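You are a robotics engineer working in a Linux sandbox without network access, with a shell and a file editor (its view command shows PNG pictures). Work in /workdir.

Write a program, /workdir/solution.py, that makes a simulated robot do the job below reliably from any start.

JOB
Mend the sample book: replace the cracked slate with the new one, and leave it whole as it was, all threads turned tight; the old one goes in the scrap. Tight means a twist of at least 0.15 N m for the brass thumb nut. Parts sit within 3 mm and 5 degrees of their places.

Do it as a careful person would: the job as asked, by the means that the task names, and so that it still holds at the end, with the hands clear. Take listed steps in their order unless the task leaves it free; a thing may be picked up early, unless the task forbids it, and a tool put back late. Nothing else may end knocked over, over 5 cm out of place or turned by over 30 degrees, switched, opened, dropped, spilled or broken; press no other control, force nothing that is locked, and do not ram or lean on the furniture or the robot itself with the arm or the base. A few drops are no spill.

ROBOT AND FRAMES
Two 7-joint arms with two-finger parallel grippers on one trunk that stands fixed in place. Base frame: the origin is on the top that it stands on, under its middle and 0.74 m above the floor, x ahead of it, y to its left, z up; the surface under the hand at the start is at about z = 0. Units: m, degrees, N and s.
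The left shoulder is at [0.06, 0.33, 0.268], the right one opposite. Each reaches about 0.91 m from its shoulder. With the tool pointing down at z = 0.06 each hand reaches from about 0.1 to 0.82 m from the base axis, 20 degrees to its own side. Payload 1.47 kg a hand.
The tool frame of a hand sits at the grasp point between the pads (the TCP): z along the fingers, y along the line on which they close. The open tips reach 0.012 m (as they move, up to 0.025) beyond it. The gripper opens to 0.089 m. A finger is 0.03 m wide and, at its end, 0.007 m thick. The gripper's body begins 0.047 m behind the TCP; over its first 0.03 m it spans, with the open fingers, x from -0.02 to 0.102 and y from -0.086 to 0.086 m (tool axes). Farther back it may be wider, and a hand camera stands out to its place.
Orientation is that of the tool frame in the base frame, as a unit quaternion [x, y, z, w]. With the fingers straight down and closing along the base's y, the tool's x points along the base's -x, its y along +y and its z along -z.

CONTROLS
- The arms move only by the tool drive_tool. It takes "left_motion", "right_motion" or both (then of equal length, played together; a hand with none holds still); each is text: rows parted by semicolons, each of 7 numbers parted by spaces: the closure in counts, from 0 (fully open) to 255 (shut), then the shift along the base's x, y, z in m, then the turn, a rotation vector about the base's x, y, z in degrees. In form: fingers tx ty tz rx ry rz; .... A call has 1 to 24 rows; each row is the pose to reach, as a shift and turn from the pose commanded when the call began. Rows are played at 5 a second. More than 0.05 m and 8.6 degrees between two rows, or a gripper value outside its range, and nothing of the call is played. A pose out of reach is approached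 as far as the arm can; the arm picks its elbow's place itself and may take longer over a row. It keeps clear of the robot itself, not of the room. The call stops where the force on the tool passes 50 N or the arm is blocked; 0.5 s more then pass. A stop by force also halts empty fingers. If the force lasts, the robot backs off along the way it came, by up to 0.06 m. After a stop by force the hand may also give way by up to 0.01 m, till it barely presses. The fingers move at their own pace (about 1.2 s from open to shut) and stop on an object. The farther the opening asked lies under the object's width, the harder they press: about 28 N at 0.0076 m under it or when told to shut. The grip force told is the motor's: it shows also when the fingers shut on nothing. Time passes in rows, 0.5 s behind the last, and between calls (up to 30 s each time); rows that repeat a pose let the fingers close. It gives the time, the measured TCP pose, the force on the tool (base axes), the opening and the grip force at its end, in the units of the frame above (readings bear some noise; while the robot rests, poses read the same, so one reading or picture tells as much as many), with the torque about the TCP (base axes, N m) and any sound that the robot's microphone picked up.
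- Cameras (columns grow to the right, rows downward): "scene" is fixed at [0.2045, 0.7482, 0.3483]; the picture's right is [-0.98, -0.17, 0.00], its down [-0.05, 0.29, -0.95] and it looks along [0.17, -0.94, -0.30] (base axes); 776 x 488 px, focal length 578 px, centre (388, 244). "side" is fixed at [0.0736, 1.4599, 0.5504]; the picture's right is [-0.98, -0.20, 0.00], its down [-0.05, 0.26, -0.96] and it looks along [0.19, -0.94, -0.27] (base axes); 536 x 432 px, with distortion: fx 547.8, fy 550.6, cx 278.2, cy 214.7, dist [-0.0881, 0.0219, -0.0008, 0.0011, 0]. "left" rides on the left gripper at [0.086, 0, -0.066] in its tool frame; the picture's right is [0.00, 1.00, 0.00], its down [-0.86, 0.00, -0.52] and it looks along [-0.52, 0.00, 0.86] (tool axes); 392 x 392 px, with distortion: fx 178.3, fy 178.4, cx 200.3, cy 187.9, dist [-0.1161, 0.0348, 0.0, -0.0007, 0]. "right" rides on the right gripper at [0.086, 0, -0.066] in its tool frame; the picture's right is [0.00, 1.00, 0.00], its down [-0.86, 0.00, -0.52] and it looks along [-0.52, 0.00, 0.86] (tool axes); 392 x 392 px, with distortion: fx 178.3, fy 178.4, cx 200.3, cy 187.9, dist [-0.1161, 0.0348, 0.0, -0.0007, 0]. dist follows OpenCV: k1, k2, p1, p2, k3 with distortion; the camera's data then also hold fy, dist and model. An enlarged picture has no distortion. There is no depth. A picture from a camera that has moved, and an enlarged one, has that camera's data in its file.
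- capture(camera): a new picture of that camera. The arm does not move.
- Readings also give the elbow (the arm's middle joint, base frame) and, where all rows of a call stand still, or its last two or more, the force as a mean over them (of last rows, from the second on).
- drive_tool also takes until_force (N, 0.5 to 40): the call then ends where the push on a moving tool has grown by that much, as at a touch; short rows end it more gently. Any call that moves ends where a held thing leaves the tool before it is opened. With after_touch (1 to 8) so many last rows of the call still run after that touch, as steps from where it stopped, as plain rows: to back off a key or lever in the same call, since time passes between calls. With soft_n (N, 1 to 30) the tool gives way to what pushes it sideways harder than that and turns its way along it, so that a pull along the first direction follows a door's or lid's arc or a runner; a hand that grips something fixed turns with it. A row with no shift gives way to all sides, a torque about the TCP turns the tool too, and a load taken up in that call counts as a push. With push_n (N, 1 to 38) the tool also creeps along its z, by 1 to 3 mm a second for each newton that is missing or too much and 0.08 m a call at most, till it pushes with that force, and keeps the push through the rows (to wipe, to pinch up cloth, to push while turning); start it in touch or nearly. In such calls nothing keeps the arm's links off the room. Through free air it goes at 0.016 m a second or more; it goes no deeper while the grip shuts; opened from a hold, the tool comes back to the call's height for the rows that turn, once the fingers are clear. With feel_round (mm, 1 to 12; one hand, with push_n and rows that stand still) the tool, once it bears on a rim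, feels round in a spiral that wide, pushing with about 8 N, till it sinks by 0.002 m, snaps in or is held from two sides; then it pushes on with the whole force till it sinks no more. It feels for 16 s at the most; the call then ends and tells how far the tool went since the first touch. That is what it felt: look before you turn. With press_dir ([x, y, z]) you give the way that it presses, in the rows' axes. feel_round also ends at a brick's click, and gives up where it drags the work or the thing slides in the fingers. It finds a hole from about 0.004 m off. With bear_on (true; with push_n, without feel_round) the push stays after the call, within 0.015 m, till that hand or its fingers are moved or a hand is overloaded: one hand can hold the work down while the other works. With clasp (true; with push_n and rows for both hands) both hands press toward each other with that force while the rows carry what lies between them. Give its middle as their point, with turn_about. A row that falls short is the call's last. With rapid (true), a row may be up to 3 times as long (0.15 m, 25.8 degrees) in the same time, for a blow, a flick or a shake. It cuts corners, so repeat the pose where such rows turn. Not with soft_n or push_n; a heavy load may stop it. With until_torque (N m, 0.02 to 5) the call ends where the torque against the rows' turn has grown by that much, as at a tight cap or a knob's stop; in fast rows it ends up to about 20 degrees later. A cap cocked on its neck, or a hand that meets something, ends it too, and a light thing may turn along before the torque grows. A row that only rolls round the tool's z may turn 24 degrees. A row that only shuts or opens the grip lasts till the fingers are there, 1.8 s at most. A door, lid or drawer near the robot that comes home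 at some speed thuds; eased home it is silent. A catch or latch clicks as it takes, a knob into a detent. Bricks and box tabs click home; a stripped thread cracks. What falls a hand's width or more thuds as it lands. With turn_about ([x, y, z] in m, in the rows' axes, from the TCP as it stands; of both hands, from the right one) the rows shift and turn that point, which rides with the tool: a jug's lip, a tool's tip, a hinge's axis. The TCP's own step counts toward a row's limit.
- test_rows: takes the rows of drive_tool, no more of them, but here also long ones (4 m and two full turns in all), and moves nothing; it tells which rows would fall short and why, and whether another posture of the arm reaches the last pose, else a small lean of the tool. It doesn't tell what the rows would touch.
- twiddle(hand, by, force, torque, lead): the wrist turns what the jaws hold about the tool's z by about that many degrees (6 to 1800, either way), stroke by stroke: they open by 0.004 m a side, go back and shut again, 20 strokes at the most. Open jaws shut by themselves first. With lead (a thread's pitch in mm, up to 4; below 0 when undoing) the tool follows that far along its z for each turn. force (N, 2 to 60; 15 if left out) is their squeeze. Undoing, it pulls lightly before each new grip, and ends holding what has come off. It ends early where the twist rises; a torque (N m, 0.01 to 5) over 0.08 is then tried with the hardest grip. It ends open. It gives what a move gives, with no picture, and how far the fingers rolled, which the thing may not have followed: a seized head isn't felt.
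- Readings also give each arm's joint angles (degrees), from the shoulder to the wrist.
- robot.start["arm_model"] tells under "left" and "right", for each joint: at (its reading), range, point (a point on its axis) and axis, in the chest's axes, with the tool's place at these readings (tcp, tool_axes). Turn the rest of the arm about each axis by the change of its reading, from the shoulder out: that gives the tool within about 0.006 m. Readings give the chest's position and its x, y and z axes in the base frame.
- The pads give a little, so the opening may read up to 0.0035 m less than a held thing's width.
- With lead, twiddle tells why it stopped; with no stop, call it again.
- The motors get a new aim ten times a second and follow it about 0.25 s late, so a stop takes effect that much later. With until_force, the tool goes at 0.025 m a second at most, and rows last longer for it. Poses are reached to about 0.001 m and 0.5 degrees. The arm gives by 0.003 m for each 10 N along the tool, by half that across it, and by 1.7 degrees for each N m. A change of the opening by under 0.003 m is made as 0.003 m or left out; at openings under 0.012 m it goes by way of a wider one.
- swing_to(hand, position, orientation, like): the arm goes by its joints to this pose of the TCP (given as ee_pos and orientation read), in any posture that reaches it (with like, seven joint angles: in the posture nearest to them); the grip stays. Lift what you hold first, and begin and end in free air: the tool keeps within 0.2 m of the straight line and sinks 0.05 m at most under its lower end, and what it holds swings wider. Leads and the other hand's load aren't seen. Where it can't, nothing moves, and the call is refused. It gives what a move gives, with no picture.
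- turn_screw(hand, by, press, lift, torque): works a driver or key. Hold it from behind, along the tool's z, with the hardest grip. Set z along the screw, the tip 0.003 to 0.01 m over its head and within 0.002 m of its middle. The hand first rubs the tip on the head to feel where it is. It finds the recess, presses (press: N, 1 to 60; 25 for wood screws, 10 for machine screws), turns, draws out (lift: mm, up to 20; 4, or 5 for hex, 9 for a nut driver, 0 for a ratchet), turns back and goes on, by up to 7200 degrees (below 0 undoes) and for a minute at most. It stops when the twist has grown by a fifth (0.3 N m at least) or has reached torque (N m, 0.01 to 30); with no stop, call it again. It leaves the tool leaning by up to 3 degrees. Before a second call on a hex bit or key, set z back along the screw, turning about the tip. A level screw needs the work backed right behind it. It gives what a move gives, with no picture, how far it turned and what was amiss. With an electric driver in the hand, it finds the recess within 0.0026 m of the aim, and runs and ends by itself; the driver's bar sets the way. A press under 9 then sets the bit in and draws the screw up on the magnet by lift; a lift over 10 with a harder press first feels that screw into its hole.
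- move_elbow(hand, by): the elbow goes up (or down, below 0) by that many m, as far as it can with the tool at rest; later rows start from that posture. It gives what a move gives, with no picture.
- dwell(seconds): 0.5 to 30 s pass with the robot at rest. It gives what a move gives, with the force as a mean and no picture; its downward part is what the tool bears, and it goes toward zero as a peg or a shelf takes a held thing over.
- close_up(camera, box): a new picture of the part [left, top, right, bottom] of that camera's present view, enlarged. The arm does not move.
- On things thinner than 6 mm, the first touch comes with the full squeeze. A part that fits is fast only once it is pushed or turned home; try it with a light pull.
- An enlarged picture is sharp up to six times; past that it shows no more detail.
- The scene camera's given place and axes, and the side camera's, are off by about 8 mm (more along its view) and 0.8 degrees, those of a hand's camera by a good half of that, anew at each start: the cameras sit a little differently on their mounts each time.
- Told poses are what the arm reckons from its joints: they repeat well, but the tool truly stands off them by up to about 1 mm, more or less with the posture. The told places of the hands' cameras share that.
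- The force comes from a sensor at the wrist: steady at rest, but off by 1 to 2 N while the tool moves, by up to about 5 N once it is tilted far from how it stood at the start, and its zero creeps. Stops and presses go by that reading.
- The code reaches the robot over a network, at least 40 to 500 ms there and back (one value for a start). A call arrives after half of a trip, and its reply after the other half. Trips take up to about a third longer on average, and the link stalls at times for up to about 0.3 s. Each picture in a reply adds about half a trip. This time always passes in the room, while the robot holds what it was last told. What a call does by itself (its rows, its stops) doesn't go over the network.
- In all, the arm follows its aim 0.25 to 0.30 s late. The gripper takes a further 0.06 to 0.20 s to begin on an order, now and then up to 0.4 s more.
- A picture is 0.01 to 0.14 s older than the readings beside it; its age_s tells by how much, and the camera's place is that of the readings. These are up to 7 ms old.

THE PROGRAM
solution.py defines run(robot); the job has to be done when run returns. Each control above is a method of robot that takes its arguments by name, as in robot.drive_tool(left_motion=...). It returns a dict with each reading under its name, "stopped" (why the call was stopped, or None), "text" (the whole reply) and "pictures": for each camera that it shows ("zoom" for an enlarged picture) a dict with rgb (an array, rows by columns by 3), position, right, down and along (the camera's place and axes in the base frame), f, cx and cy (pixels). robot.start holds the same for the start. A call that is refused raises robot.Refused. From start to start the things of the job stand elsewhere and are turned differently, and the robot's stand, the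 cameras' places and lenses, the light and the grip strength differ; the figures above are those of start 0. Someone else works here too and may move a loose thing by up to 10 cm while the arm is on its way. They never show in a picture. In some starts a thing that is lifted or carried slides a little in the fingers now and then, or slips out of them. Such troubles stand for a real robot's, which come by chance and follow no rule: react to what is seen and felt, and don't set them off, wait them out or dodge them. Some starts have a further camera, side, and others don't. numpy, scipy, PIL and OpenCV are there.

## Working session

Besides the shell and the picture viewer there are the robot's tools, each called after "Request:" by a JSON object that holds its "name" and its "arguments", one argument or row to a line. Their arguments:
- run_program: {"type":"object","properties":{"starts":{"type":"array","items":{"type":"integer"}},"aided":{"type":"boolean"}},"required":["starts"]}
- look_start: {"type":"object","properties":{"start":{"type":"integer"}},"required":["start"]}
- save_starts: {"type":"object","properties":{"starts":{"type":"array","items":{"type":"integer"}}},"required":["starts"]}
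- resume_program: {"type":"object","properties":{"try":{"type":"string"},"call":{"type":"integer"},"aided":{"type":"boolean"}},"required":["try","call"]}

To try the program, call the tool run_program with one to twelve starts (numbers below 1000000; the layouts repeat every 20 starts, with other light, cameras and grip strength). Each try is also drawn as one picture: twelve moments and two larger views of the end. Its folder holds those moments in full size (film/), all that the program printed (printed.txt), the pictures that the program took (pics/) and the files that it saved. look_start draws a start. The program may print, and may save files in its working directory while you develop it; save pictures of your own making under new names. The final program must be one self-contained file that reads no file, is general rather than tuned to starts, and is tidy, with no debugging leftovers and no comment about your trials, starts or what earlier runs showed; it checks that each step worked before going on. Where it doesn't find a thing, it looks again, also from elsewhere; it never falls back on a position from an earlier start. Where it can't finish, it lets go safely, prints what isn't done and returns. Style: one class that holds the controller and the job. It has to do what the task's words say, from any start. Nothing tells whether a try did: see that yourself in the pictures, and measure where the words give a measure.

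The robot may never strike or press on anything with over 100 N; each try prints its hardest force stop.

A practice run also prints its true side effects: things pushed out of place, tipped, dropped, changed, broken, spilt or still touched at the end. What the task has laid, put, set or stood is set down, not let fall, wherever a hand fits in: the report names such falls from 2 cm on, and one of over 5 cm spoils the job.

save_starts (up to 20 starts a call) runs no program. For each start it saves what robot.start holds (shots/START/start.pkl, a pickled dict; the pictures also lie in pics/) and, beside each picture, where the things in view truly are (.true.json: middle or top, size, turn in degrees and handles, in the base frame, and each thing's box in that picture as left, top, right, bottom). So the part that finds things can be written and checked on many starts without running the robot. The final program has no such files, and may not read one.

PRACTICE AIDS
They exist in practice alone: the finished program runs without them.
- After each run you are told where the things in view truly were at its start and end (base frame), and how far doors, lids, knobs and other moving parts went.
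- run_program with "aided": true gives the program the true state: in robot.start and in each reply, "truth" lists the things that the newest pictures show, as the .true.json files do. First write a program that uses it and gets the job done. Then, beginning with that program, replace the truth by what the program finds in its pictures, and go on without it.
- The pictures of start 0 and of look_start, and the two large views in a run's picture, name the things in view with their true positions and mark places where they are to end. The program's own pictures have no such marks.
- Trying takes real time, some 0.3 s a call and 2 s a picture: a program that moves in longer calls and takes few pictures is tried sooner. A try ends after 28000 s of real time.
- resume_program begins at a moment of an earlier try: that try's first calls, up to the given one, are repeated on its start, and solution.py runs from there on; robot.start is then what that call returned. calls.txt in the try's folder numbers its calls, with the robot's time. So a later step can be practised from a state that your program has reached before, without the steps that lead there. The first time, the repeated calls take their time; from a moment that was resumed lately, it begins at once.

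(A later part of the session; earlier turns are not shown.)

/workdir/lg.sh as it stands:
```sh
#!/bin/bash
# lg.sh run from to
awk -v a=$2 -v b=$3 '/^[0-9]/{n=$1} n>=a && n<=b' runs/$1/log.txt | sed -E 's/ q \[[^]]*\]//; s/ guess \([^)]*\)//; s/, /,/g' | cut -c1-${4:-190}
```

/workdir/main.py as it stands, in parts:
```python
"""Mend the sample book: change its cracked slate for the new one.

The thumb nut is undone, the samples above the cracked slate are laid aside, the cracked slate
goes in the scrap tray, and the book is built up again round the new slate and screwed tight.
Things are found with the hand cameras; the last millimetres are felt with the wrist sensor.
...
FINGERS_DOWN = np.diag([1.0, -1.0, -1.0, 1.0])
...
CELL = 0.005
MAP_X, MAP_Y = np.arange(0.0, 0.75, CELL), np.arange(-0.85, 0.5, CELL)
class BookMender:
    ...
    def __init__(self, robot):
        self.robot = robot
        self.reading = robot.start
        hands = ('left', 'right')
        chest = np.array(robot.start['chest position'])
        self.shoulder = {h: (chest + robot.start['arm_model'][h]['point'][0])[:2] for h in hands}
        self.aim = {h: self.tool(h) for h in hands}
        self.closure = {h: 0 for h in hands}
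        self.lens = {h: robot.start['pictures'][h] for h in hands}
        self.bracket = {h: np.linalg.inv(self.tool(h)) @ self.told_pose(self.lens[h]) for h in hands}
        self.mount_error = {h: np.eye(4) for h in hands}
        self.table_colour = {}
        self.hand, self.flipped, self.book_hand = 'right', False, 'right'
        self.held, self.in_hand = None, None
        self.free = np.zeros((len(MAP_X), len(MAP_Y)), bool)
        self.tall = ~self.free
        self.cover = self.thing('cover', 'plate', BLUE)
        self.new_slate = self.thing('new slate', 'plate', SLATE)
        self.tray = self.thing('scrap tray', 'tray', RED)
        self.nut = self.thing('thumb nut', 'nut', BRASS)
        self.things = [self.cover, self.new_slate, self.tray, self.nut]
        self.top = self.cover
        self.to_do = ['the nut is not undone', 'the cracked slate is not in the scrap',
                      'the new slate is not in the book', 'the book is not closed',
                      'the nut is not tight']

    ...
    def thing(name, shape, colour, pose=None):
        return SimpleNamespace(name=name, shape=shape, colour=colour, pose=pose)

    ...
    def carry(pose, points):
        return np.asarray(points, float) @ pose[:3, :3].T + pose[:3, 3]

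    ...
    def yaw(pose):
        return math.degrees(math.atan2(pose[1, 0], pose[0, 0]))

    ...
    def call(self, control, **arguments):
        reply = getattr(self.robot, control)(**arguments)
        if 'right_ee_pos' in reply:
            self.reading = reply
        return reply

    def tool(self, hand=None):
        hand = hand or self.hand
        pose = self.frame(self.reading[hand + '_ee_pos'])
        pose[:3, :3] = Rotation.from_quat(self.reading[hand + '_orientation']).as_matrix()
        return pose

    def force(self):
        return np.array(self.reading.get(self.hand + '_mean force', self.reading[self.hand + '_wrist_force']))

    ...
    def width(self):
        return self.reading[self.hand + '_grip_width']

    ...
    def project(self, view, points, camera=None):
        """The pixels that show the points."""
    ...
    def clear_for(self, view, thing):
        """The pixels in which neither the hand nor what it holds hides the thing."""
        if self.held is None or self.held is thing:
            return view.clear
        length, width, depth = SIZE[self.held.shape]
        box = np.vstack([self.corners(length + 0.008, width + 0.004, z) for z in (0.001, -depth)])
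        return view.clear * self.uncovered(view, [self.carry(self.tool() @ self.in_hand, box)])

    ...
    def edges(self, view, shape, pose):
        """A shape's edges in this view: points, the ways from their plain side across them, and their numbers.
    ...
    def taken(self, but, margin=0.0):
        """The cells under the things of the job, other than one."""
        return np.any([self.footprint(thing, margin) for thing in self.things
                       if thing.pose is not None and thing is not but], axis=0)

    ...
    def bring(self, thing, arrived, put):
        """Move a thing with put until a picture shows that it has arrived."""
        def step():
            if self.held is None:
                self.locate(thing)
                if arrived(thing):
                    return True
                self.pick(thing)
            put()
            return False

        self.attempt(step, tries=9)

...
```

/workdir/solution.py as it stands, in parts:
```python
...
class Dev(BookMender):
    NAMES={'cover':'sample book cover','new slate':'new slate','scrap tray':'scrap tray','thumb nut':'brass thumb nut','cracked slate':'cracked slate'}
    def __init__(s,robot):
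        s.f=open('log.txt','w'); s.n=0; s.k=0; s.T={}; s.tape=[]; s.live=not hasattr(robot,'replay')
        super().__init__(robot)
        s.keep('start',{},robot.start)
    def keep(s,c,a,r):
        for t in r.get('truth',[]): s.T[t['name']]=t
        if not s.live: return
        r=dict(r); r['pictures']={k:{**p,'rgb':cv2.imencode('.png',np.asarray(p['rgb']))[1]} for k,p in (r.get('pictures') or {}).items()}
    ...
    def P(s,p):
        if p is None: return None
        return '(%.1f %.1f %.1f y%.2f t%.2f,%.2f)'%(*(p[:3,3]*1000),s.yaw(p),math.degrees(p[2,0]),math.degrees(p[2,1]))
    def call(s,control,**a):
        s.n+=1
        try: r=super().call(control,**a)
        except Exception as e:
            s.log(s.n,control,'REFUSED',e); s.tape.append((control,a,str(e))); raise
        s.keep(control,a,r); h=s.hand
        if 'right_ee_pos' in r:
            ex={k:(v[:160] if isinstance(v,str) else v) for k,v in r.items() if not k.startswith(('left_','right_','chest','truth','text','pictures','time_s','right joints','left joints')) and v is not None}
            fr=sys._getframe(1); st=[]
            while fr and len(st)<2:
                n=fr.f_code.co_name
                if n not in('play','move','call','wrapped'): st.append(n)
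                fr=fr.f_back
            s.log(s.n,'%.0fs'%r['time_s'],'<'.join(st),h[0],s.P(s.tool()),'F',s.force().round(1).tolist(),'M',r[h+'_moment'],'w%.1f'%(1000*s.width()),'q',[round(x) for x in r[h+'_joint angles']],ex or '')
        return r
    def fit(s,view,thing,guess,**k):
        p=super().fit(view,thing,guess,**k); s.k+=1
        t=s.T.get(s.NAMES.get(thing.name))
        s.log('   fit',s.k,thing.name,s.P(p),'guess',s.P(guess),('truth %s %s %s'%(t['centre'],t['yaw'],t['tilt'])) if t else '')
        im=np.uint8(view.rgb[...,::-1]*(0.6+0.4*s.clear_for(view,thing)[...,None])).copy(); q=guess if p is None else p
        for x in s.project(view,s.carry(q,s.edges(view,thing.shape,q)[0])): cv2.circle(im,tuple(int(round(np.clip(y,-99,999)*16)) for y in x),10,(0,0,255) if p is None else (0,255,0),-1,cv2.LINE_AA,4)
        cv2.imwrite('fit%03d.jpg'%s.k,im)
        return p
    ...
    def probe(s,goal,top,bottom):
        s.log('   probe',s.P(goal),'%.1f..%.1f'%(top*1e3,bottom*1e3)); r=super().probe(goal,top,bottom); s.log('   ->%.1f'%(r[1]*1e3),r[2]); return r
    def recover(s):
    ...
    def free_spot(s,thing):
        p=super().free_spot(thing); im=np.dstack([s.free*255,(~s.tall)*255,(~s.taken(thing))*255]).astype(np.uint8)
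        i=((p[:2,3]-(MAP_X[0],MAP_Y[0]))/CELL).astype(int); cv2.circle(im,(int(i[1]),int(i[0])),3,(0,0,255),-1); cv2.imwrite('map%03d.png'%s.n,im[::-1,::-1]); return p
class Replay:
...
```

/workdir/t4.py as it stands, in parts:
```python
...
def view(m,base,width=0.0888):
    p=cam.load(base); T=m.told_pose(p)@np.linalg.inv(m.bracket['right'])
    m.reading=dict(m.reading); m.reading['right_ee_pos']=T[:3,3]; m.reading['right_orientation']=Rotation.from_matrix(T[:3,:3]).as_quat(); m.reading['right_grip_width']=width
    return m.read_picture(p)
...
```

```bash
cd /workdir && cat > devtail.py <<'EOF'


import pickle, traceback, sys, zlib, base64
class Dev(BookMender):
    NAMES={'cover':'sample book cover','new slate':'new slate','scrap tray':'scrap tray','thumb nut':'brass thumb nut','cracked slate':'cracked slate'}
    OWN=('f','g','n','k','T','robot','reading')
    def __init__(s,robot,state=None):
        s.f=open('log.txt','w'); s.g=open('states.txt','w'); s.n=0; s.k=0; s.T={}
        if state:
            s.robot=robot; s.n,d=pickle.loads(zlib.decompress(base64.b64decode(state))); s.__dict__.update(d)
            s.reading=robot.start if 'right_ee_pos' in robot.start else d['last']
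        else: super().__init__(robot)
        s.keep(robot.start)
    def dump(s):
        d={k:v for k,v in s.__dict__.items() if k not in s.OWN}
        d['lens']={h:{**p,'rgb':np.zeros_like(p['rgb'])} for h,p in s.lens.items()}
        d['last']={k:v for k,v in s.reading.items() if k not in('pictures','truth','text')}
        print(s.n,base64.b64encode(zlib.compress(pickle.dumps((s.n,d)),9)).decode(),file=s.g,flush=True); s.log('   state',s.n)
    def keep(s,r):
        for t in r.get('truth',[]): s.T[t['name']]=t
    def log(s,*a): print(*a,file=s.f,flush=True)
    def P(s,p):
        if p is None: return None
        return '(%.1f %.1f %.1f y%.2f t%.2f,%.2f)'%(*(p[:3,3]*1000),s.yaw(p),math.degrees(p[2,0]),math.degrees(p[2,1]))
    def call(s,control,**a):
        s.n+=1
        try: r=super().call(control,**a)
        except Exception as e:
            s.log(s.n,control,'REFUSED',e); raise
        s.keep(r); h=s.hand
        if 'right_ee_pos' in r:
            ex={k:(v[:160] if isinstance(v,str) else v) for k,v in r.items() if not k.startswith(('left_','right_','chest','truth','text','pictures','time_s','right joints','left joints')) and v is not None}
            fr=sys._getframe(1); st=[]
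            while fr and len(st)<2:
                n=fr.f_code.co_name
                if n not in('play','move','call','wrapped'): st.append(n)
                fr=fr.f_back
            s.log(s.n,'%.0fs'%r['time_s'],'<'.join(st),h[0],s.P(s.tool()),'F',s.force().round(1).tolist(),'M',r[h+'_moment'],'w%.1f'%(1000*s.width()),'q',[round(x) for x in r[h+'_joint angles']],ex or '')
            if 'left the tool' in r['text']: s.log('   TEXT',r['text'][:400].replace('\n',' | '),'...',r['text'][-300:].replace('\n',' | '))
        return r
    def fit(s,view,thing,guess,**k):
        p=super().fit(view,thing,guess,**k); s.k+=1
        t=s.T.get(s.NAMES.get(thing.name,'oak sample'))
        s.log('   fit',s.k,thing.name,s.P(p),'guess',s.P(guess),('truth %s %s %s'%(t['centre'],t['yaw'],t['tilt'])) if t else '')
        im=np.uint8(view.rgb[...,::-1]*(0.6+0.4*s.clear_for(view,thing)[...,None])).copy(); q=guess if p is None else p
        for x in s.project(view,s.carry(q,s.edges(view,thing.shape,q)[0])): cv2.circle(im,tuple(int(round(np.clip(y,-99,999)*16)) for y in x),10,(0,0,255) if p is None else (0,255,0),-1,cv2.LINE_AA,4)
        if s.k<150: cv2.imwrite('fit%03d.jpg'%s.k,im,[cv2.IMWRITE_JPEG_QUALITY,80])
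        return p
    def locate(s,*a,**k):
        s.dump(); return super().locate(*a,**k)
    def locate_past_load(s,*a,**k):
        s.dump(); return super().locate_past_load(*a,**k)
    def calibrate(s):
        super().calibrate(); e=s.mount_error[s.hand]; s.log('   mount',(e[:3,3]*1000).round(1),Rotation.from_matrix(e[:3,:3]).as_rotvec(degrees=True).round(2),s.P(s.cover.pose))
    def inspect_load(s):
        ok=super().inspect_load(); s.log('   in hand',ok,s.P(FINGERS_DOWN@s.in_hand)); return ok
    def probe(s,goal,top,bottom):
        s.log('   probe',s.P(goal),'%.1f..%.1f'%(top*1e3,bottom*1e3)); r=super().probe(goal,top,bottom); s.log('   ->%.1f'%(r[1]*1e3),r[2]); return r
    def recover(s):
        s.log('   TROUBLE',sys.exc_info()[1]); return super().recover()
    def free_spot(s,thing):
        p=super().free_spot(thing); im=np.dstack([s.free*255,(~s.tall)*255,(~s.taken(thing))*255]).astype(np.uint8)
        i=((p[:2,3]-(MAP_X[0],MAP_Y[0]))/CELL).astype(int); cv2.circle(im,(int(i[1]),int(i[0])),3,(0,0,255),-1); cv2.imwrite('map%03d.png'%s.n,im[::-1,::-1]); return p
STATE=None
def run(robot):
    d=Dev(robot,STATE)
    try: experiment(d) if STATE else d.run()
    except Exception: traceback.print_exc(file=sys.stdout)
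    print('calls',d.n,'time',d.reading['time_s'])
EOF
cat > mk.sh <<'EOF'
#!/bin/bash
# mk.sh [run call experimentfile]
cd /workdir; cat main.py devtail.py > solution.py
if [ -n "$1" ]; then echo "STATE='$(awk -v n=$2 '$1==n{s=$2} END{print s}' runs/$1/states.txt)'" >> solution.py; cat $3 >> solution.py; fi
python3 -c "import ast;ast.parse(open('solution.py').read())"
EOF
chmod +x mk.sh; sed -i 's/self.attempt(step, tries=9)/self.attempt(step, tries=5)/' main.py; ./mk.sh
```

```text
(no output)
```

Request:
{"name": "run_program", "arguments": {
  "starts": [0,4,9,13,14,18],
  "aided": true
}}

```text
start 0: the program ran to its end; ended at 956 s after 517 calls; force stops 0; side effects: none; picture: runs/018_start0/film.png
truly, at the start (base frame, m): sample book back middle [0.387, -0.143, 0.039], turned -132.0 degrees; cork sample middle [0.387, -0.143, 0.021], turned -132.0 degrees; brick sample middle [0.387, -0.143, 0.031], turned -132.0 degrees; new slate middle [0.276, -0.373, 0.005], turned 157.0 degrees; oak sample middle [0.387, -0.143, 0.051], turned -132.0 degrees; sample book cover middle [0.387, -0.143, 0.061], turned -132.0 degrees; brass thumb nut middle [0.427, -0.099, 0.073], turned -132.0 degrees; cracked slate middle [0.387, -0.143, 0.041], turned -132.0 degrees; scrap top [0.359, 0.162, 0.004], turned -107.0 degrees; scrap tray middle [0.359, 0.162, 0.013], turned -107.0 degrees; sample book leaflet middle [0.656, -0.11, 0.133], turned -104.0 degrees
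truly, at the end (base frame, m): sample book back middle [0.386, -0.144, 0.039], turned -132.0 degrees; cork sample middle [0.386, -0.144, 0.021], turned -132.0 degrees; brick sample middle [0.386, -0.144, 0.031], turned -132.0 degrees; new slate middle [0.386, -0.144, 0.041], turned -132.0 degrees; oak sample middle [0.386, -0.144, 0.051], turned -132.0 degrees; sample book cover middle [0.386, -0.144, 0.061], turned -132.0 degrees; brass thumb nut middle [0.426, -0.1, 0.073], turned 4.0 degrees; cracked slate middle [0.36, 0.16, 0.009], turned -107.0 degrees; scrap top [0.359, 0.162, 0.004], turned -107.0 degrees; sample book leaflet middle [0.656, -0.11, 0.133], turned -104.0 degrees; scrap tray middle [0.359, 0.162, 0.013], turned -107.0 degrees
Trying again: the book was not where it had been
Trying again: the book was not where it had been
Trying again: the cover does not go on
Trying again: the cover does not go on
The book is mended.
calls 517 time 956.0

start 4: the program ran to its end; ended at 51 s after 26 calls; force stops 0; side effects: none; picture: runs/018_start4/film.png
truly, at the start (base frame, m): sample book back middle [0.193, -0.188, 0.039], turned -93.0 degrees; cork sample middle [0.193, -0.188, 0.021], turned -93.0 degrees; brick sample middle [0.193, -0.188, 0.031], turned -93.0 degrees; new slate middle [0.345, -0.288, 0.005], turned -110.0 degrees; oak sample middle [0.193, -0.188, 0.051], turned -93.0 degrees; sample book cover middle [0.193, -0.188, 0.061], turned -93.0 degrees; brass thumb nut middle [0.196, -0.128, 0.073], turned -93.0 degrees; cracked slate middle [0.193, -0.188, 0.041], turned -93.0 degrees; scrap top [0.326, 0.061, 0.004], turned -103.0 degrees; scrap tray middle [0.326, 0.061, 0.013], turned -103.0 degrees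; sample book leaflet middle [0.609, -0.197, 0.133], turned -77.0 degrees
truly, at the end (base frame, m): sample book back middle [0.193, -0.188, 0.039], turned -93.0 degrees; cork sample middle [0.193, -0.188, 0.021], turned -93.0 degrees; brick sample middle [0.193, -0.188, 0.031], turned -93.0 degrees; new slate middle [0.345, -0.288, 0.005], turned -110.0 degrees; oak sample middle [0.193, -0.188, 0.051], turned -93.0 degrees; sample book cover middle [0.193, -0.188, 0.061], turned -93.0 degrees; brass thumb nut middle [0.196, -0.128, 0.073], turned -93.0 degrees; cracked slate middle [0.193, -0.188, 0.041], turned -93.0 degrees; scrap top [0.326, 0.061, 0.004], turned -103.0 degrees; scrap tray middle [0.326, 0.061, 0.013], turned -103.0 degrees; sample book leaflet middle [0.609, -0.197, 0.133], turned -77.0 degrees
Trying again: the arm fell short of its aim
Trying again: the arm fell short of its aim
Trying again: the arm fell short of its aim
Stopped: a step failed 3 times
Not done: the nut is not undone; the cracked slate is not in the scrap; the new slate is not in the book; the book is not closed; the nut is not tight
calls 26 time 51.0

start 9: the program ran to its end; ended at 584 s after 292 calls; force stops 0; side effects: none; picture: runs/018_start9/film.png
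truly, at the start (base frame, m): sample book back middle [0.171, -0.083, 0.039], turned -103.0 degrees; cork sample middle [0.171, -0.083, 0.021], turned -103.0 degrees; brick sample middle [0.171, -0.083, 0.031], turned -103.0 degrees; new slate middle [0.361, -0.035, 0.005], turned 179.0 degrees; oak sample middle [0.171, -0.083, 0.051], turned -103.0 degrees; sample book cover middle [0.171, -0.083, 0.061], turned -103.0 degrees; brass thumb nut middle [0.184, -0.024, 0.073], turned -103.0 degrees; cracked slate middle [0.171, -0.083, 0.041], turned -103.0 degrees; scrap top [0.222, 0.202, 0.004], turned -75.0 degrees; sample book leaflet middle [0.599, -0.127, 0.133], turned -88.0 degrees; scrap tray middle [0.222, 0.202, 0.013], turned -75.0 degrees
truly, at the end (base frame, m): sample book back middle [0.17, -0.084, 0.039], turned -103.0 degrees; cork sample middle [0.17, -0.084, 0.021], turned -103.0 degrees; brick sample middle [0.17, -0.084, 0.031], turned -103.0 degrees; new slate middle [0.367, 0.086, 0.015], turned -171.0 degrees; oak sample middle [0.399, 0.099, 0.005], turned -123.0 degrees; sample book cover middle [0.312, -0.196, 0.005], turned -99.0 degrees; brass thumb nut middle [0.102, 0.13, 0.007], turned 12.0 degrees; cracked slate middle [0.223, 0.201, 0.009], turned -73.0 degrees; scrap top [0.222, 0.202, 0.004], turned -75.0 degrees; scrap tray middle [0.222, 0.202, 0.013], turned -75.0 degrees
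Trying again: the cracked slate left the fingers
Trying again: the new slate left the fingers
Trying again: the sample cannot be made out
Trying again: the new slate left the fingers
Trying again: the fingers missed the new slate
Trying again: the new slate left the fingers
Stopped: a step failed 5 times
Not done: the new slate is not in the book; the book is not closed; the nut is not tight
calls 292 time 584.4

start 13: the program ran to its end; ended at 702 s after 375 calls; force stops 0; side effects: none; picture: runs/018_start13/film.png
truly, at the start (base frame, m): sample book back middle [0.356, -0.184, 0.039], turned -78.0 degrees; cork sample middle [0.356, -0.184, 0.021], turned -78.0 degrees; brick sample middle [0.356, -0.184, 0.031], turned -78.0 degrees; new slate middle [0.42, -0.467, 0.005], turned -73.0 degrees; oak sample middle [0.356, -0.184, 0.051], turned -78.0 degrees; sample book cover middle [0.356, -0.184, 0.061], turned -78.0 degrees; brass thumb nut middle [0.344, -0.125, 0.073], turned -78.0 degrees; cracked slate middle [0.356, -0.184, 0.041], turned -78.0 degrees; scrap top [0.178, 0.078, 0.004], turned -72.0 degrees; sample book leaflet middle [0.571, -0.039, 0.133], turned -43.0 degrees
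truly, at the end (base frame, m): sample book back middle [0.356, -0.184, 0.039], turned -78.0 degrees; cork sample middle [0.356, -0.184, 0.021], turned -78.0 degrees; brick sample middle [0.356, -0.184, 0.031], turned -78.0 degrees; new slate middle [0.356, -0.184, 0.041], turned -78.0 degrees; oak sample middle [0.356, -0.184, 0.051], turned -78.0 degrees; sample book cover middle [0.356, -0.185, 0.061], turned -78.0 degrees; brass thumb nut middle [0.343, -0.126, 0.073], turned 0.0 degrees; cracked slate middle [0.176, 0.08, 0.009], turned -72.0 degrees; scrap top [0.178, 0.078, 0.004], turned -72.0 degrees; sample book leaflet middle [0.571, -0.039, 0.133], turned -43.0 degrees; scrap tray middle [0.178, 0.078, 0.013], turned -72.0 degrees
The book is mended.
calls 375 time 701.7

start 14: the program ran to its end; ended at 477 s after 279 calls; force stops 0; side effects: none; picture: runs/018_start14/film.png
truly, at the start (base frame, m): sample book back middle [0.236, -0.135, 0.039], turned -150.0 degrees; cork sample middle [0.236, -0.135, 0.021], turned -150.0 degrees; brick sample middle [0.236, -0.135, 0.031], turned -150.0 degrees; new slate middle [0.211, -0.318, 0.005], turned -43.0 degrees; oak sample middle [0.236, -0.135, 0.051], turned -150.0 degrees; sample book cover middle [0.236, -0.135, 0.061], turned -150.0 degrees; brass thumb nut middle [0.288, -0.106, 0.073], turned -150.0 degrees; cracked slate middle [0.236, -0.135, 0.041], turned -150.0 degrees; scrap top [0.307, 0.133, 0.004], turned -106.0 degrees; sample book leaflet middle [0.58, 0.014, 0.133], turned -104.0 degrees; scrap tray middle [0.307, 0.133, 0.013], turned -106.0 degrees
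truly, at the end (base frame, m): sample book back middle [0.235, -0.137, 0.039], turned -150.0 degrees; cork sample middle [0.235, -0.136, 0.021], turned -150.0 degrees; brick sample middle [0.235, -0.136, 0.031], turned -150.0 degrees; new slate middle [0.25, -0.5, 0.005], turned -110.0 degrees; oak sample middle [0.139, 0.092, 0.005], turned -100.0 degrees; sample book cover middle [0.39, -0.308, 0.005], turned -110.0 degrees; brass thumb nut middle [0.332, -0.201, 0.007], turned -132.0 degrees; cracked slate middle [0.309, 0.134, 0.009], turned -107.0 degrees; scrap top [0.308, 0.133, 0.004], turned -106.0 degrees
Trying again: the thumb nut left the fingers
Trying again: the cracked slate left the fingers
Trying again: the cracked slate is nowhere to be seen
Trying again: the new slate left the fingers
Trying again: the new slate left the fingers
Trying again: the new slate left the fingers
Trying again: it found no way there; nothing moved
Stopped: a step failed 5 times
Not done: the new slate is not in the book; the book is not closed; the nut is not tight
calls 279 time 477.1

start 18: the program ran to its end; ended at 49 s after 27 calls; force stops 0; side effects: none; picture: runs/018_start18/film.png
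truly, at the start (base frame, m): sample book back middle [0.217, -0.287, 0.039], turned -81.0 degrees; cork sample middle [0.217, -0.287, 0.021], turned -81.0 degrees; brick sample middle [0.217, -0.287, 0.031], turned -81.0 degrees; new slate middle [0.323, -0.214, 0.005], turned -85.0 degrees; oak sample middle [0.217, -0.287, 0.051], turned -81.0 degrees; sample book cover middle [0.216, -0.287, 0.061], turned -81.0 degrees; brass thumb nut middle [0.207, -0.228, 0.073], turned -81.0 degrees; cracked slate middle [0.217, -0.287, 0.041], turned -81.0 degrees; scrap top [0.318, 0.097, 0.004], turned -93.0 degrees; sample book leaflet middle [0.567, -0.097, 0.133], turned -92.0 degrees; scrap tray middle [0.318, 0.097, 0.013], turned -93.0 degrees
truly, at the end (base frame, m): sample book back middle [0.217, -0.287, 0.039], turned -81.0 degrees; cork sample middle [0.217, -0.287, 0.021], turned -81.0 degrees; brick sample middle [0.217, -0.287, 0.031], turned -81.0 degrees; new slate middle [0.323, -0.214, 0.005], turned -85.0 degrees; oak sample middle [0.217, -0.287, 0.051], turned -81.0 degrees; sample book cover middle [0.216, -0.287, 0.061], turned -81.0 degrees; brass thumb nut middle [0.207, -0.228, 0.073], turned -81.0 degrees; cracked slate middle [0.217, -0.287, 0.041], turned -81.0 degrees; scrap top [0.318, 0.097, 0.004], turned -93.0 degrees; sample book leaflet middle [0.567, -0.097, 0.133], turned -92.0 degrees; scrap tray middle [0.318, 0.097, 0.013], turned -93.0 degrees
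Trying again: the arm fell short of its aim
Trying again: the arm fell short of its aim
Trying again: the arm fell short of its aim
Stopped: a step failed 3 times
Not done: the nut is not undone; the cracked slate is not in the scrap; the new slate is not in the book; the book is not closed; the nut is not tight
calls 27 time 49.3
```

```bash
cd /workdir; ./lg.sh 018_start13 305 375 150 | grep -v "set_opening<screw\|state" | sed -E 's/screw_on<mend|roll<screw_on/./; s/ t[-0-9.]+,[-0-9.]+\)/)/'
```

```text
305 539s probe<probe r (343.2 -125.3 104.3 y110.62) F [-0.1,-0.0,-1.2] M [0.01,-0.01,0.0] w29.7 
306 540s probe<probe r (343.3 -125.5 103.2 y110.62) F [-0.2,-0.0,-1.1] M [0.0,-0.04,0.02] w29.7 
307 542s probe<probe r (342.8 -125.2 100.8 y110.68) F [-0.4,0.3,-1.7] M [0.03,-0.01,0.02] w29.7 
   ->0.4 None
   probe (343.2 -125.8 101.2 y110.73) 1.0..-4.0
308 544s probe<probe r (342.8 -125.2 100.8 y110.68) F [-2.1,0.7,-3.0] M [0.02,0.01,0.03] w29.7 
309 545s probe<probe r (342.8 -125.2 100.8 y110.68) F [-2.3,0.1,-2.4] M [0.01,0.05,0.02] w29.7 
310 547s probe<probe r (342.8 -125.2 100.8 y110.68) F [-1.7,-1.0,2.0] M [-0.02,0.02,0.01] w29.7 
   ->-1.6 [ 0.36 -1.69  4.95]
311 551s . r (343.3 -125.6 100.3 y-39.88) F [-2.3,-1.2,2.8] M [0.03,-0.05,0.01] w29.7 
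313 556s . r (343.1 -124.9 100.7 y110.36) F [-0.3,0.0,-0.6] M [0.0,-0.06,0.01] w43.7 
314 557s set_opening<close_on r (342.9 -125.0 100.6 y110.36) F [-0.9,-0.3,-0.2] M [-0.01,-0.02,0.01] w29.7 
315 561s . r (343.4 -125.9 100.1 y-39.77) F [-1.1,-2.9,0.4] M [0.06,-0.16,0.02] w29.7 
317 566s . r (343.9 -125.1 100.4 y110.36) F [-0.4,-0.0,-0.5] M [-0.01,-0.07,0.01] w44.1 
318 567s set_opening<close_on r (343.0 -125.2 99.8 y110.52) F [-1.6,-0.6,-0.4] M [-0.01,0.02,0.02] w28.0 
319 571s . r (343.3 -125.6 99.3 y-39.73) F [0.6,-2.7,-0.4] M [-0.01,-0.11,0.02] w27.6 
321 576s . r (343.5 -125.2 100.0 y110.36) F [-0.1,-0.1,-0.6] M [0.02,-0.02,-0.01] w44.1 
322 577s set_opening<close_on r (343.0 -125.4 99.8 y110.36) F [-1.2,-0.5,-0.4] M [-0.03,0.03,-0.01] w29.7 
323 582s . r (343.4 -125.3 99.3 y-39.88) F [-0.8,-2.8,0.1] M [0.01,-0.09,0.02] w29.7 
325 586s . r (343.3 -125.3 99.2 y110.36) F [-0.2,-0.1,-0.5] M [0.01,-0.02,0.01] w43.7 
326 587s set_opening<close_on r (343.2 -125.3 99.2 y110.36) F [-0.3,-0.1,-0.4] M [0.0,0.01,0.0] w29.7 
327 592s . r (343.4 -125.4 98.7 y-39.99) F [-0.8,-2.8,0.1] M [0.07,-0.11,0.02] w29.7 
329 596s . r (343.1 -124.9 98.9 y110.36) F [-0.2,-0.2,-0.7] M [0.03,-0.05,0.0] w44.1 
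330 597s set_opening<close_on r (342.9 -125.0 98.8 y110.36) F [-0.7,-0.3,-0.4] M [-0.02,-0.01,0.01] w27.6 
331 601s . r (343.5 -125.8 98.2 y-39.88) F [-0.8,-2.8,0.3] M [0.06,-0.05,0.02] w27.6 
333 606s . r (343.4 -125.1 98.1 y110.36) F [-0.0,-0.2,-0.7] M [0.03,-0.01,0.01] w44.1 
334 607s set_opening<close_on r (343.1 -125.2 98.3 y110.36) F [-1.0,-0.5,-0.3] M [-0.02,0.02,0.0] w29.7 
335 612s . r (343.5 -125.7 97.8 y-39.99) F [-0.5,-3.4,0.1] M [0.09,-0.06,0.01] w29.7 
337 616s . r (343.6 -125.1 97.5 y110.52) F [-0.1,-0.2,-0.7] M [0.05,-0.04,0.0] w43.7 
338 617s set_opening<close_on r (343.1 -125.3 97.4 y110.52) F [-1.2,-0.6,-0.5] M [0.01,-0.01,0.01] w29.7 
339 621s . r (343.5 -125.7 96.8 y-39.99) F [-0.7,-2.9,0.2] M [0.02,-0.09,0.03] w29.7 
341 626s . r (343.3 -125.5 97.3 y110.52) F [-0.1,-0.1,-0.7] M [0.02,0.01,0.0] w43.7 
342 627s set_opening<close_on r (343.2 -125.5 97.3 y110.36) F [-0.4,-0.2,-0.5] M [0.02,0.02,-0.02] w28.0 
343 631s . r (343.1 -125.4 96.8 y-39.62) F [-0.3,0.1,-0.6] M [0.0,-0.02,-0.02] w27.6 
345 636s . r (342.9 -124.7 96.7 y110.36) F [-0.1,-0.2,-0.7] M [0.01,-0.02,0.0] w44.1 
346 637s set_opening<close_on r (342.7 -124.9 96.7 y110.20) F [-0.5,-0.2,-0.5] M [-0.01,0.01,0.0] w29.7 
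347 641s . r (343.7 -125.9 96.3 y-39.99) F [-0.6,-3.1,-0.0] M [0.07,-0.06,0.02] w29.7 
349 646s . r (343.8 -124.8 96.1 y110.20) F [-0.1,0.0,-0.7] M [-0.01,-0.03,0.0] w44.1 
350 647s set_opening<close_on r (343.0 -125.3 95.9 y110.20) F [-1.5,-0.5,-0.2] M [-0.03,0.05,0.0] w29.7 
351 651s . r (343.7 -125.6 95.5 y-39.88) F [-0.2,-3.1,-0.0] M [0.04,-0.02,0.01] w29.7 
353 656s . r (343.5 -125.1 95.6 y110.62) F [-0.0,-0.1,-0.8] M [0.01,0.01,0.0] w43.7 
354 657s set_opening<close_on r (343.3 -125.2 95.6 y110.62) F [-0.4,-0.3,-0.6] M [-0.01,0.03,-0.03] w27.6 
355 661s . r (343.7 -125.6 95.1 y-39.62) F [-0.5,-2.6,-0.1] M [0.02,-0.03,0.02] w27.6 
357 666s . r (343.0 -125.0 95.2 y110.36) F [-0.0,-0.0,-0.7] M [0.01,-0.04,-0.01] w44.1 
358 667s set_opening<close_on r (343.0 -125.2 95.2 y110.36) F [-0.6,-0.2,-0.5] M [-0.01,-0.01,0.0] w29.7 
359 671s . r (343.7 -125.7 94.6 y-39.99) F [-0.7,-2.8,0.0] M [0.03,-0.06,0.02] w29.7 
361 675s . r (343.6 -124.9 95.1 y110.36) F [-0.0,-0.1,-0.7] M [0.02,-0.02,-0.01] w44.1 
362 677s set_opening<close_on r (343.0 -125.4 94.9 y110.36) F [-1.1,-0.5,-0.3] M [0.01,0.01,0.01] w29.7 
363 681s . r (343.3 -125.5 94.3 y-39.77) F [-0.9,-2.7,-0.2] M [0.04,-0.11,0.02] w29.7 
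365 685s . r (343.0 -125.2 93.9 y110.36) F [-0.3,-0.1,-0.8] M [0.02,-0.04,-0.01] w43.7 
366 687s set_opening<close_on r (342.9 -125.3 93.9 y110.36) F [-0.5,-0.2,-0.5] M [0.01,-0.02,-0.02] w27.6 
367 689s . r (343.1 -125.3 93.7 y39.62) F [-0.5,0.4,-0.8] M [0.01,-0.02,-0.09] w27.6 {'stopped': 'stopped in row 8 (right hand)
368 691s . r (343.1 -125.3 93.7 y36.73) F [-0.1,-0.3,-0.7] M [-0.02,-0.04,0.1] w27.6 
369 692s . r (343.1 -125.3 93.7 y33.83) F [0.0,-0.5,-0.7] M [0.0,-0.03,0.09] w27.6 
370 694s . r (343.1 -125.3 93.7 y30.85) F [0.1,-0.4,-0.7] M [0.0,-0.01,0.13] w27.6 
371 696s . r (343.2 -125.3 93.6 y28.13) F [-0.0,-0.2,-0.5] M [0.02,0.05,0.12] w27.6 
372 697s . r (343.2 -125.3 93.6 y24.96) F [-0.2,-0.3,-0.6] M [0.02,-0.06,0.18] w27.6 
373 699s . r (343.2 -125.3 93.6 y22.15) F [0.1,-0.3,-0.7] M [0.11,0.03,0.12] w27.6 
375 702s rise<screw_on r (342.8 -125.5 140.3 y21.68) F [0.1,0.0,-0.9] M [0.01,0.0,-0.01] w44.1 
```

```bash
cd /workdir && ./lg.sh 018_start13 24 36 150 | grep -v "state" | sed -E 's/ t[-0-9.]+,[-0-9.]+\)/)/'; echo; grep -h -A1 "TEXT" runs/018_start9/log.txt | head -3 | cut -c1-800; echo; grep -B1 TROUBLE runs/018_start4/log.txt | head -3 | cut -c1-400;  grep -B1 TROUBLE runs/018_start18/log.txt | head -3 | cut -c1-400
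```

```text
25 48s travel<unscrew r (343.8 -124.4 139.8 y-39.15) F [-0.1,0.1,0.0] M [-0.01,-0.02,0.01] w88.9 
26 50s set_opening<lower_open_hand r (343.7 -124.4 139.7 y-39.15) F [-0.1,0.0,-0.1] M [-0.01,-0.02,0.01] w44.1 
27 51s lower_open_hand<unscrew r (343.9 -125.5 124.1 y-39.15) F [-0.1,0.2,-0.1] M [-0.04,-0.02,0.0] w44.1 
28 53s lower_open_hand<unscrew r (344.0 -124.6 93.7 y-39.15) F [0.0,0.0,0.0] M [-0.01,-0.01,0.0] w44.1 
29 54s unscrew<open_book r (344.0 -124.6 93.9 y-39.15) F [-0.1,0.1,0.0] M [-0.03,-0.03,0.01] w44.1 
30 56s set_opening<close_on r (343.6 -125.1 93.7 y-39.15) F [-0.9,-0.8,0.4] M [-0.02,-0.02,-0.01] w29.7 
31 57s roll<unscrew r (343.6 -125.1 93.8 y-29.43) F [0.4,-0.3,-2.7] M [0.0,-0.01,-0.02] w29.7 
32 60s roll<unscrew r (343.5 -125.0 94.2 y110.68) F [0.2,0.1,-2.9] M [-0.01,-0.03,0.02] w29.7 
33 61s set_opening<unscrew r (343.9 -124.7 95.9 y110.68) F [-0.1,0.2,-0.7] M [-0.01,-0.02,0.0] w44.1 
34 64s unscrew<open_book r (344.0 -124.9 94.1 y-39.05) F [-0.2,0.2,-0.0] M [-0.02,-0.04,0.0] w44.1 
35 66s set_opening<close_on r (343.5 -125.4 93.8 y-39.05) F [-0.9,-0.9,0.2] M [-0.05,0.01,-0.01] w28.0 
36 67s roll<unscrew r (343.6 -125.5 93.8 y-29.29) F [0.4,1.3,-2.9] M [-0.05,-0.02,-0.01] w28.0 

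   TEXT time_s: 312.3 | left_ee_pos: [0.2564, 0.3646, 0.5203] | left_orientation: [0.996, 0.088, 0.0, 0.0] | left_wrist_force: [0.1, -0.1, -0.2] | left_moment: [0.01, 0.02, -0.01] | left_grip_width: 0.0888 | left_gripper_force: 0.1 | left_joint angles: [-10.0, -37.7, 0.0, 98.4, 0.0, 119.2, 0.1] | left_elbow: [-0.0759, 0.3062, 0.532] | right_ee_pos: [0.2198, 0.1989, 0.0403] | right_orientation: [0.598, 0.802, -0.002, 0.0] | rig ... elbow: [0.142, -0.1531, 0.4932] | right joints allow a turn about the tool's z of: [240.0, -180.0] | chest position: [-0.0, 0.0, 0.268] | chest axes: [[1.0, 0.0, 0.0], [0.0, 1.0, 0.0], [0.0, 0.0, 1.0]] | stopped in row 10 (right hand): the held thing left the tool; the commanded pose is now the measured one
   TROUBLE the cracked slate left the fingers
--

24 49s travel<calibrate l (233.1 -147.5 198.9 y-138.06 t0.09,0.40) F [-0.1, -0.1, 0.0] M [0.01, -0.01, -0.01] w88.8 q [52, 9, 19, 111, -3, 61, -66] {'left hand out of reach, approached as far as the arm can': 'row 16 (row 16: the arm would meet the other arm; short by 0.007 m and 2.0 degrees)'}
   TROUBLE the arm fell short of its aim
25 50s travel<calibrate l (233.3 -147.0 199.0 y-137.91 t0.09,0.40) F [-0.1, 0.1, 0.1] M [-0.02, -0.02, 0.0] w88.8 q [52, 9, 19, 111, -3, 60, -66] {'left hand out of reach, approached as far as the arm can': 'row 1 (row 1: the arm would meet the other arm; short by 0.018 m and 4.0 degrees)'}
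25 47s travel<calibrate l (251.2 -183.9 223.0 y-128.56 t0.10,0.05) F [0.1, 0.2, -0.3] M [-0.03, 0.03, 0.0] w88.8 q [51, 16, 21, 98, -6, 66, -55] {'left hand out of reach, approached as far as the arm can': 'row 14 (row 14: the arm would meet the other arm; short by 0.019 m and 4.0 degrees)'}
   TROUBLE the arm fell short of its aim
26 48s travel<calibrate l (251.4 -183.6 223.2 y-128.56 t0.26,-0.00) F [0.0, 0.1, -0.1] M [-0.02, 0.01, 0.0] w88.8 q [51, 16, 21, 99, -6, 66, -55] {'left hand out of reach, approached as far as the arm can': 'row 1 (row 1: the arm would meet the other arm; short by 0.021 m and 4.0 degrees)'}
```

```bash
cd /workdir && for r in 9 14; do echo == $r; grep -v "TEXT\|state" runs/018_start$r/log.txt | grep -B2 -A7 "TROUBLE.*left the fingers" | grep -v "set_opening<recover\|rise<recover" | sed -E "s/ q \[[^]]*\]//; s/ guess \([^)]*\)//; s/, /,/g; s/ M \[[^]]*\]//; s/'stopped': 'stopped in//; s/\(right hand\): the held thing left the tool; the commanded pose[^']*'//" | cut -c1-170; done
```

```text
== 9
167 309s lay_down<scrap_plate r (219.3 198.7 88.3 y106.26 t-0.14,-0.18) F [0.3,-0.7,-2.7] w49.9 
168 312s lay_down<scrap_plate r (219.8 198.9 40.3 y106.58 t-0.14,-0.18) F [-0.1,-0.6,-0.4] w29.1 { row 10 ,'stopped in row 10 (right hand)': 'the held thing left the tool
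   TROUBLE the cracked slate left the fingers
   fit 24 cracked slate (221.5 199.5 13.0 y-72.68 t0.08,-0.19) truth [0.223,0.201,0.009] -73.0 0
172 321s travel<locate r (360.3 -39.3 140.5 y-0.92 t0.23,-0.12) F [0.1,-0.2,-0.5] w43.5 
   fit 25 new slate (359.3 -35.5 9.3 y179.25 t-0.06,0.23) truth [0.361,-0.035,0.005] 179.0 0
174 323s set_opening<lower_open_hand r (359.9 -39.7 140.4 y-0.92 t0.23,-0.12) F [0.1,-0.2,-0.4] w66.9 
175 325s lower_open_hand<pick r (359.0 -35.9 55.2 y-0.92 t0.23,-0.12) F [0.1,-0.4,-0.2] w66.9 
--
188 353s travel<search r (360.1 100.1 440.0 y0.11 t9.82,-0.10) F [0.2,-0.1,-2.8] w49.9 
190 359s travel<search r (360.0 -170.5 439.7 y-0.24 t9.82,-0.13) F [0.2,-0.3,-0.5] w26.9 { row 11 ,'heard': 'thud','stopped in row 11 (right hand)': 'the held thing left 
   TROUBLE the new slate left the fingers
192 364s travel<locate r (362.2 -171.0 139.5 y-0.23 t0.00,0.00) F [0.2,0.0,-0.4] w43.5 
   fit 31 new slate None truth [0.368,-0.187,0.012] 170.0 5
   fit 32 new slate (367.4 -187.7 17.1 y170.69 t4.78,0.26) truth [0.368,-0.187,0.012] 170.0 5
194 366s set_opening<lower_open_hand r (362.3 -170.9 139.8 y-0.23 t0.00,0.00) F [0.1,-0.1,-0.5] w66.9 
195 368s lower_open_hand<pick r (369.1 -188.4 61.9 y-9.53 t-4.81,0.17) F [0.3,-0.2,-0.1] w66.4 
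196 370s lower_open_hand<pick r (368.5 -188.0 31.7 y-9.31 t-4.70,0.15) F [0.0,-0.1,-0.5] w66.4 
--
   fit 49 sample None truth [0.4,0.121,0.005] -120.0 0
238 471s travel<search r (359.6 100.3 440.1 y0.22 t10.16,-0.09) F [-0.2,-0.2,-0.5] w34.4 { row 11 ,'heard': 'thud','stopped in row 11 (right hand)': 'the held thing left 
   TROUBLE the new slate left the fingers
240 476s travel<locate r (362.1 100.0 139.8 y0.23 t0.23,0.12) F [-0.1,0.1,-0.4] w48.3 
   fit 50 new slate None truth [0.369,0.101,0.022] 172.0 9
   fit 51 new slate None truth [0.369,0.101,0.022] 172.0 9
   fit 52 new slate None truth [0.369,0.101,0.022] 172.0 9
   fit 53 new slate None truth [0.369,0.101,0.022] 172.0 9
243 481s travel<search r (360.6 100.0 440.6 y0.14 t9.93,0.24) F [-0.1,0.1,-0.4] w48.3 
--
   fit 76 sample None truth [0.396,0.099,0.005] -121.0 0
291 582s travel<search r (355.5 101.0 414.1 y5.05 t9.03,-0.06) F [0.1,0.2,-0.7] w25.3 { row 9 ,'heard': 'thud','stopped in row 9 (right hand)': 'the held thing left the t
   TROUBLE the new slate left the fingers
== 14
108 202s rise<unscrew r (287.5 -108.0 139.9 y119.33 t-0.06,-0.10) F [-0.4,-0.4,0.1] w28.9 
109 203s travel<lay_down r (288.2 -112.4 139.1 y119.33 t-0.06,-0.10) F [-0.3,0.2,0.2] w0.0 { row 1 ,'stopped in row 1 (right hand)': 'the held thing left the tool; the co
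   TROUBLE the thumb nut left the fingers
111 208s travel<locate r (288.3 -112.3 140.3 y43.69 t-0.04,0.11) F [-0.5,0.0,0.5] w43.3 
   fit 11 thumb nut None truth [0.292,-0.105,0.08] -44.0 40
   fit 12 thumb nut None truth [0.292,-0.105,0.08] -44.0 40
   fit 13 thumb nut None truth [0.292,-0.105,0.08] -44.0 40
   fit 14 thumb nut None truth [0.292,-0.105,0.08] -44.0 40
114 212s travel<search r (359.5 -170.4 440.2 y0.13 t9.82,0.12) F [-0.4,0.0,-0.1] w43.3 
--
186 322s rise<pick r (234.0 -139.2 140.2 y30.02 t0.08,0.14) F [0.1,0.0,-1.9] w49.9 
187 324s travel<locate_past_load r (193.4 71.3 139.8 y66.01 t0.00,0.00) F [-0.4,0.2,0.3] w13.3 { row 8 ,'heard': 'thud','stopped in row 8 (right hand)': 'the held thing l
   TROUBLE the cracked slate left the fingers
   fit 34 cracked slate None truth [0.201,0.006,0.023] -127.0 12
   fit 35 cracked slate None truth [0.201,0.006,0.023] -127.0 12
   fit 36 cracked slate None truth [0.201,0.006,0.023] -127.0 12
191 331s travel<search r (360.1 100.2 440.3 y0.02 t9.71,0.23) F [-0.6,0.4,0.1] w43.3 
   fit 37 cracked slate None truth [0.201,0.006,0.023] -127.0 12
   fit 38 cracked slate None truth [0.201,0.006,0.023] -127.0 12
--
240 419s pick<step r (210.7 -321.1 34.6 y-42.45 t0.32,-0.12) F [-0.3,-0.1,-2.3] w49.9 
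241 420s rise<pick r (210.0 -320.8 126.1 y-42.45 t0.30,0.13) F [-0.1,-0.2,0.1] w16.0 { row 4 ,'stopped in row 4 (right hand)': 'the held thing left the tool; the commande
   TROUBLE the new slate left the fingers
   fit 64 new slate (208.4 -320.1 10.1 y-43.32 t0.19,0.01) truth [0.209,-0.319,0.005] -43.0 0
245 424s set_opening<lower_open_hand r (210.3 -320.8 140.0 y-42.45 t0.30,0.13) F [-0.5,-0.1,-0.1] w66.3 
246 426s lower_open_hand<pick r (208.3 -320.3 54.8 y-43.43 t-0.08,-0.21) F [-0.9,-0.3,0.2] w66.3 
247 428s lower_open_hand<pick r (208.7 -320.0 25.0 y-43.43 t-0.08,-0.21) F [-0.4,0.2,-0.1] w66.3 
248 430s set_opening<close_on r (208.8 -320.0 24.8 y-43.43 t0.26,0.02) F [-0.5,0.3,0.5] w49.9 
--
250 432s pick<step r (208.0 -320.3 34.2 y-43.43 t0.26,0.02) F [-0.6,0.1,-2.3] w49.9 
251 434s rise<pick r (208.4 -320.1 140.3 y-43.43 t-0.04,-0.11) F [-0.8,0.4,0.2] w22.6 { row 4 ,'heard': 'thud','stopped in row 4 (right hand)': 'the held thing left the t
   TROUBLE the new slate left the fingers
   fit 65 new slate (208.0 -318.9 9.9 y-43.87 t0.26,0.21) truth [0.209,-0.317,0.005] -44.0 0
254 438s set_opening<lower_open_hand r (208.5 -320.1 140.4 y-43.43 t0.11,-0.04) F [-0.7,0.2,0.1] w65.9 
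255 439s lower_open_hand<pick r (207.8 -318.9 54.5 y-43.94 t-0.06,0.15) F [-0.7,0.2,0.5] w65.9 
256 441s lower_open_hand<pick r (208.1 -318.7 24.7 y-43.94 t-0.06,0.15) F [-0.4,0.4,0.1] w65.9 
257 443s set_opening<close_on r (208.2 -318.6 24.9 y-43.94 t-0.06,0.15) F [-0.3,0.5,0.8] w49.9 
258 444s pick<step r (208.0 -319.0 26.2 y-43.94 t-0.11,0.04) F [-1.0,0.0,-2.4] w49.9 
259 446s pick<step r (207.7 -318.9 34.4 y-44.05 t-0.11,0.04) F [-0.4,0.3,-2.4] w49.9 
260 447s rise<pick r (208.1 -319.2 138.8 y-43.90 t0.21,-0.09) F [-0.7,0.0,0.3] w32.0 { row 4 ,'stopped in row 4 (right hand)': 'the held thing left the tool; the commande
   TROUBLE the new slate left the fingers
   fit 66 new slate (205.4 -320.4 9.9 y-42.84 t0.16,-0.08) truth [0.206,-0.319,0.005] -43.0 0
263 450s set_opening<lower_open_hand r (208.2 -319.2 138.7 y-43.90 t0.21,-0.09) F [-0.8,0.1,-0.1] w65.9 
264 452s lower_open_hand<pick r (205.5 -321.1 54.7 y-42.92 t-0.02,0.26) F [-0.6,0.4,0.1] w65.9 
265 454s lower_open_hand<pick r (205.6 -320.5 24.7 y-42.92 t-0.02,0.26) F [-0.4,0.1,-0.2] w65.9 
266 456s set_opening<close_on r (205.9 -320.4 24.9 y-42.82 t0.04,0.11) F [-0.5,0.3,0.5] w49.9 
267 457s pick<step r (205.5 -320.5 26.5 y-42.92 t0.04,0.11) F [-0.7,0.2,-0.5] w49.9 
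```

```bash
cd /workdir && grep -E "^(23[0-9]|24[01]|26[6-9]|27[0-9]) " runs/018_start14/log.txt | sed -E "s/, /,/g; s/\{.*//" | cut -c1-200; ls runs/018_start14/film; ls runs/018_start14/pics | tail -12
```

```text
231 402s rise<swing r (307.4 132.3 379.8 y72.59 t-0.14,0.18) F [-0.2,0.0,0.0] M [-0.01,-0.03,0.01] w66.7 q [51,11,12,78,-3,91,-9] 
232 407s swing<take_posture r (319.8 -333.0 379.9 y-43.07 t-0.11,0.04) F [-0.2,0.2,0.1] M [-0.04,-0.02,0.02] w66.3 q [34,-14,-27,105,174,-88,-129] 
233 410s travel<locate r (212.0 -332.2 139.9 y-42.96 t-0.21,0.08) F [-0.3,0.1,0.0] M [-0.03,-0.03,0.02] w66.3 q [30,-28,-21,158,167,-50,-118] 
235 411s set_opening<lower_open_hand r (212.2 -332.2 140.2 y-42.96 t-0.21,0.08) F [-0.3,0.2,-0.0] M [-0.04,-0.04,0.02] w66.3 q [30,-28,-21,158,167,-50,-118] 
236 413s lower_open_hand<pick r (210.3 -321.2 54.3 y-42.45 t-0.04,-0.11) F [-0.3,0.0,-0.1] M [-0.02,-0.04,0.01] w66.3 q [34,-13,-25,163,169,-29,-119] 
237 415s lower_open_hand<pick r (210.5 -320.8 24.6 y-42.56 t-0.08,-0.21) F [-0.4,-0.1,-0.2] M [0.0,-0.05,0.02] w66.3 q [36,-5,-30,163,174,-21,-126] 
238 417s set_opening<close_on r (210.7 -320.7 24.9 y-42.45 t0.32,-0.12) F [-0.1,0.1,0.8] M [-0.19,-0.18,0.07] w49.9 q [36,-5,-29,163,173,-21,-124] 
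239 418s pick<step r (210.6 -321.2 26.0 y-42.45 t0.26,0.02) F [-0.1,0.0,-2.3] M [-0.01,-0.02,0.02] w49.9 q [36,-5,-29,163,172,-21,-123] 
240 419s pick<step r (210.7 -321.1 34.6 y-42.45 t0.32,-0.12) F [-0.3,-0.1,-2.3] M [0.0,-0.05,0.01] w49.9 q [36,-8,-28,163,170,-23,-120] 
241 420s rise<pick r (210.0 -320.8 126.1 y-42.45 t0.30,0.13) F [-0.1,-0.2,0.1] M [0.04,0.0,0.01] w16.0 q [32,-27,-19,159,168,-47,-115] 
266 456s set_opening<close_on r (205.9 -320.4 24.9 y-42.82 t0.04,0.11) F [-0.5,0.3,0.5] M [-0.33,-0.33,0.01] w49.9 q [39,-6,-31,164,172,-21,-121] 
267 457s pick<step r (205.5 -320.5 26.5 y-42.92 t0.04,0.11) F [-0.7,0.2,-0.5] M [-0.05,-0.1,0.0] w49.9 q [38,-6,-30,164,171,-22,-121] 
268 458s pick<step r (205.4 -320.5 35.1 y-42.92 t0.04,0.11) F [-0.5,0.1,-2.7] M [-0.02,-0.07,0.0] w49.9 q [38,-9,-29,164,169,-24,-118] 
269 460s rise<pick r (205.1 -320.2 140.6 y-42.92 t0.08,0.21) F [-0.5,0.0,-2.5] M [0.01,-0.09,0.01] w49.9 q [34,-30,-20,159,167,-51,-112] 
270 463s travel<lay_down r (250.0 -500.6 140.7 y-109.95 t-0.07,0.09) F [-0.7,0.1,-2.4] M [-0.03,-0.1,0.02] w49.9 q [14,-8,-52,138,172,-48,-102] 
272 465s lay_down<lay_aside r (250.0 -500.3 84.7 y-109.95 t-0.16,0.03) F [-0.4,-0.1,-2.1] M [-0.01,-0.04,0.01] w49.9 q [65,-8,-101,141,166,-38,-96] 
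273 468s lay_down<lay_aside r (249.6 -500.9 36.9 y-109.95 t-0.09,-0.07) F [-0.3,0.3,-2.3] M [-0.05,-0.05,0.01] w49.9 q [82,-18,-113,145,147,-32,-74] 
274 471s lay_down<lay_aside r (249.5 -500.7 26.2 y-109.95 t-0.09,-0.07) F [-0.7,0.2,-2.0] M [-0.05,-0.1,0.01] w49.9 q [85,-20,-116,145,144,-31,-70] 
275 472s set_opening<let_go r (249.6 -500.7 26.2 y-109.95 t-0.09,-0.07) F [-0.7,0.2,-0.4] M [-0.05,-0.09,0.02] w66.3 q [85,-20,-116,145,144,-31,-70] 
276 473s let_go<lay_down r (249.9 -500.6 51.0 y-109.95 t-0.09,-0.07) F [-0.7,0.1,-0.1] M [-0.04,-0.11,0.0] w66.3 q [76,-17,-107,144,150,-34,-77] 
277 475s rise<let_go r (249.9 -500.8 140.0 y-109.95 t0.07,-0.09) F [-0.6,0.4,0.1] M [-0.07,-0.1,0.01] w66.3 q [40,-20,-69,140,155,-51,-82] 
278 477s rise<swing r (249.5 -500.4 380.4 y-109.95 t0.07,-0.09) F [-0.7,0.2,0.3] M [-0.04,-0.09,0.01] w66.3 q [34,-28,-49,107,160,-92,-82] 
279 swing_to REFUSED it found no way there; nothing moved
00_0s.png
01_25s.png
02_50s.png
03_72s.png
04_98s.png
05_126s.png
06_161s.png
07_201s.png
08_253s.png
09_313s.png
10_388s.png
11_477s.png
270_zoom.json
270_zoom.png
275_zoom.json
275_zoom.png
285_zoom.json
285_zoom.png
295_zoom.json
295_zoom.png
304_zoom.json
304_zoom.png
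314_zoom.json
314_zoom.png
```

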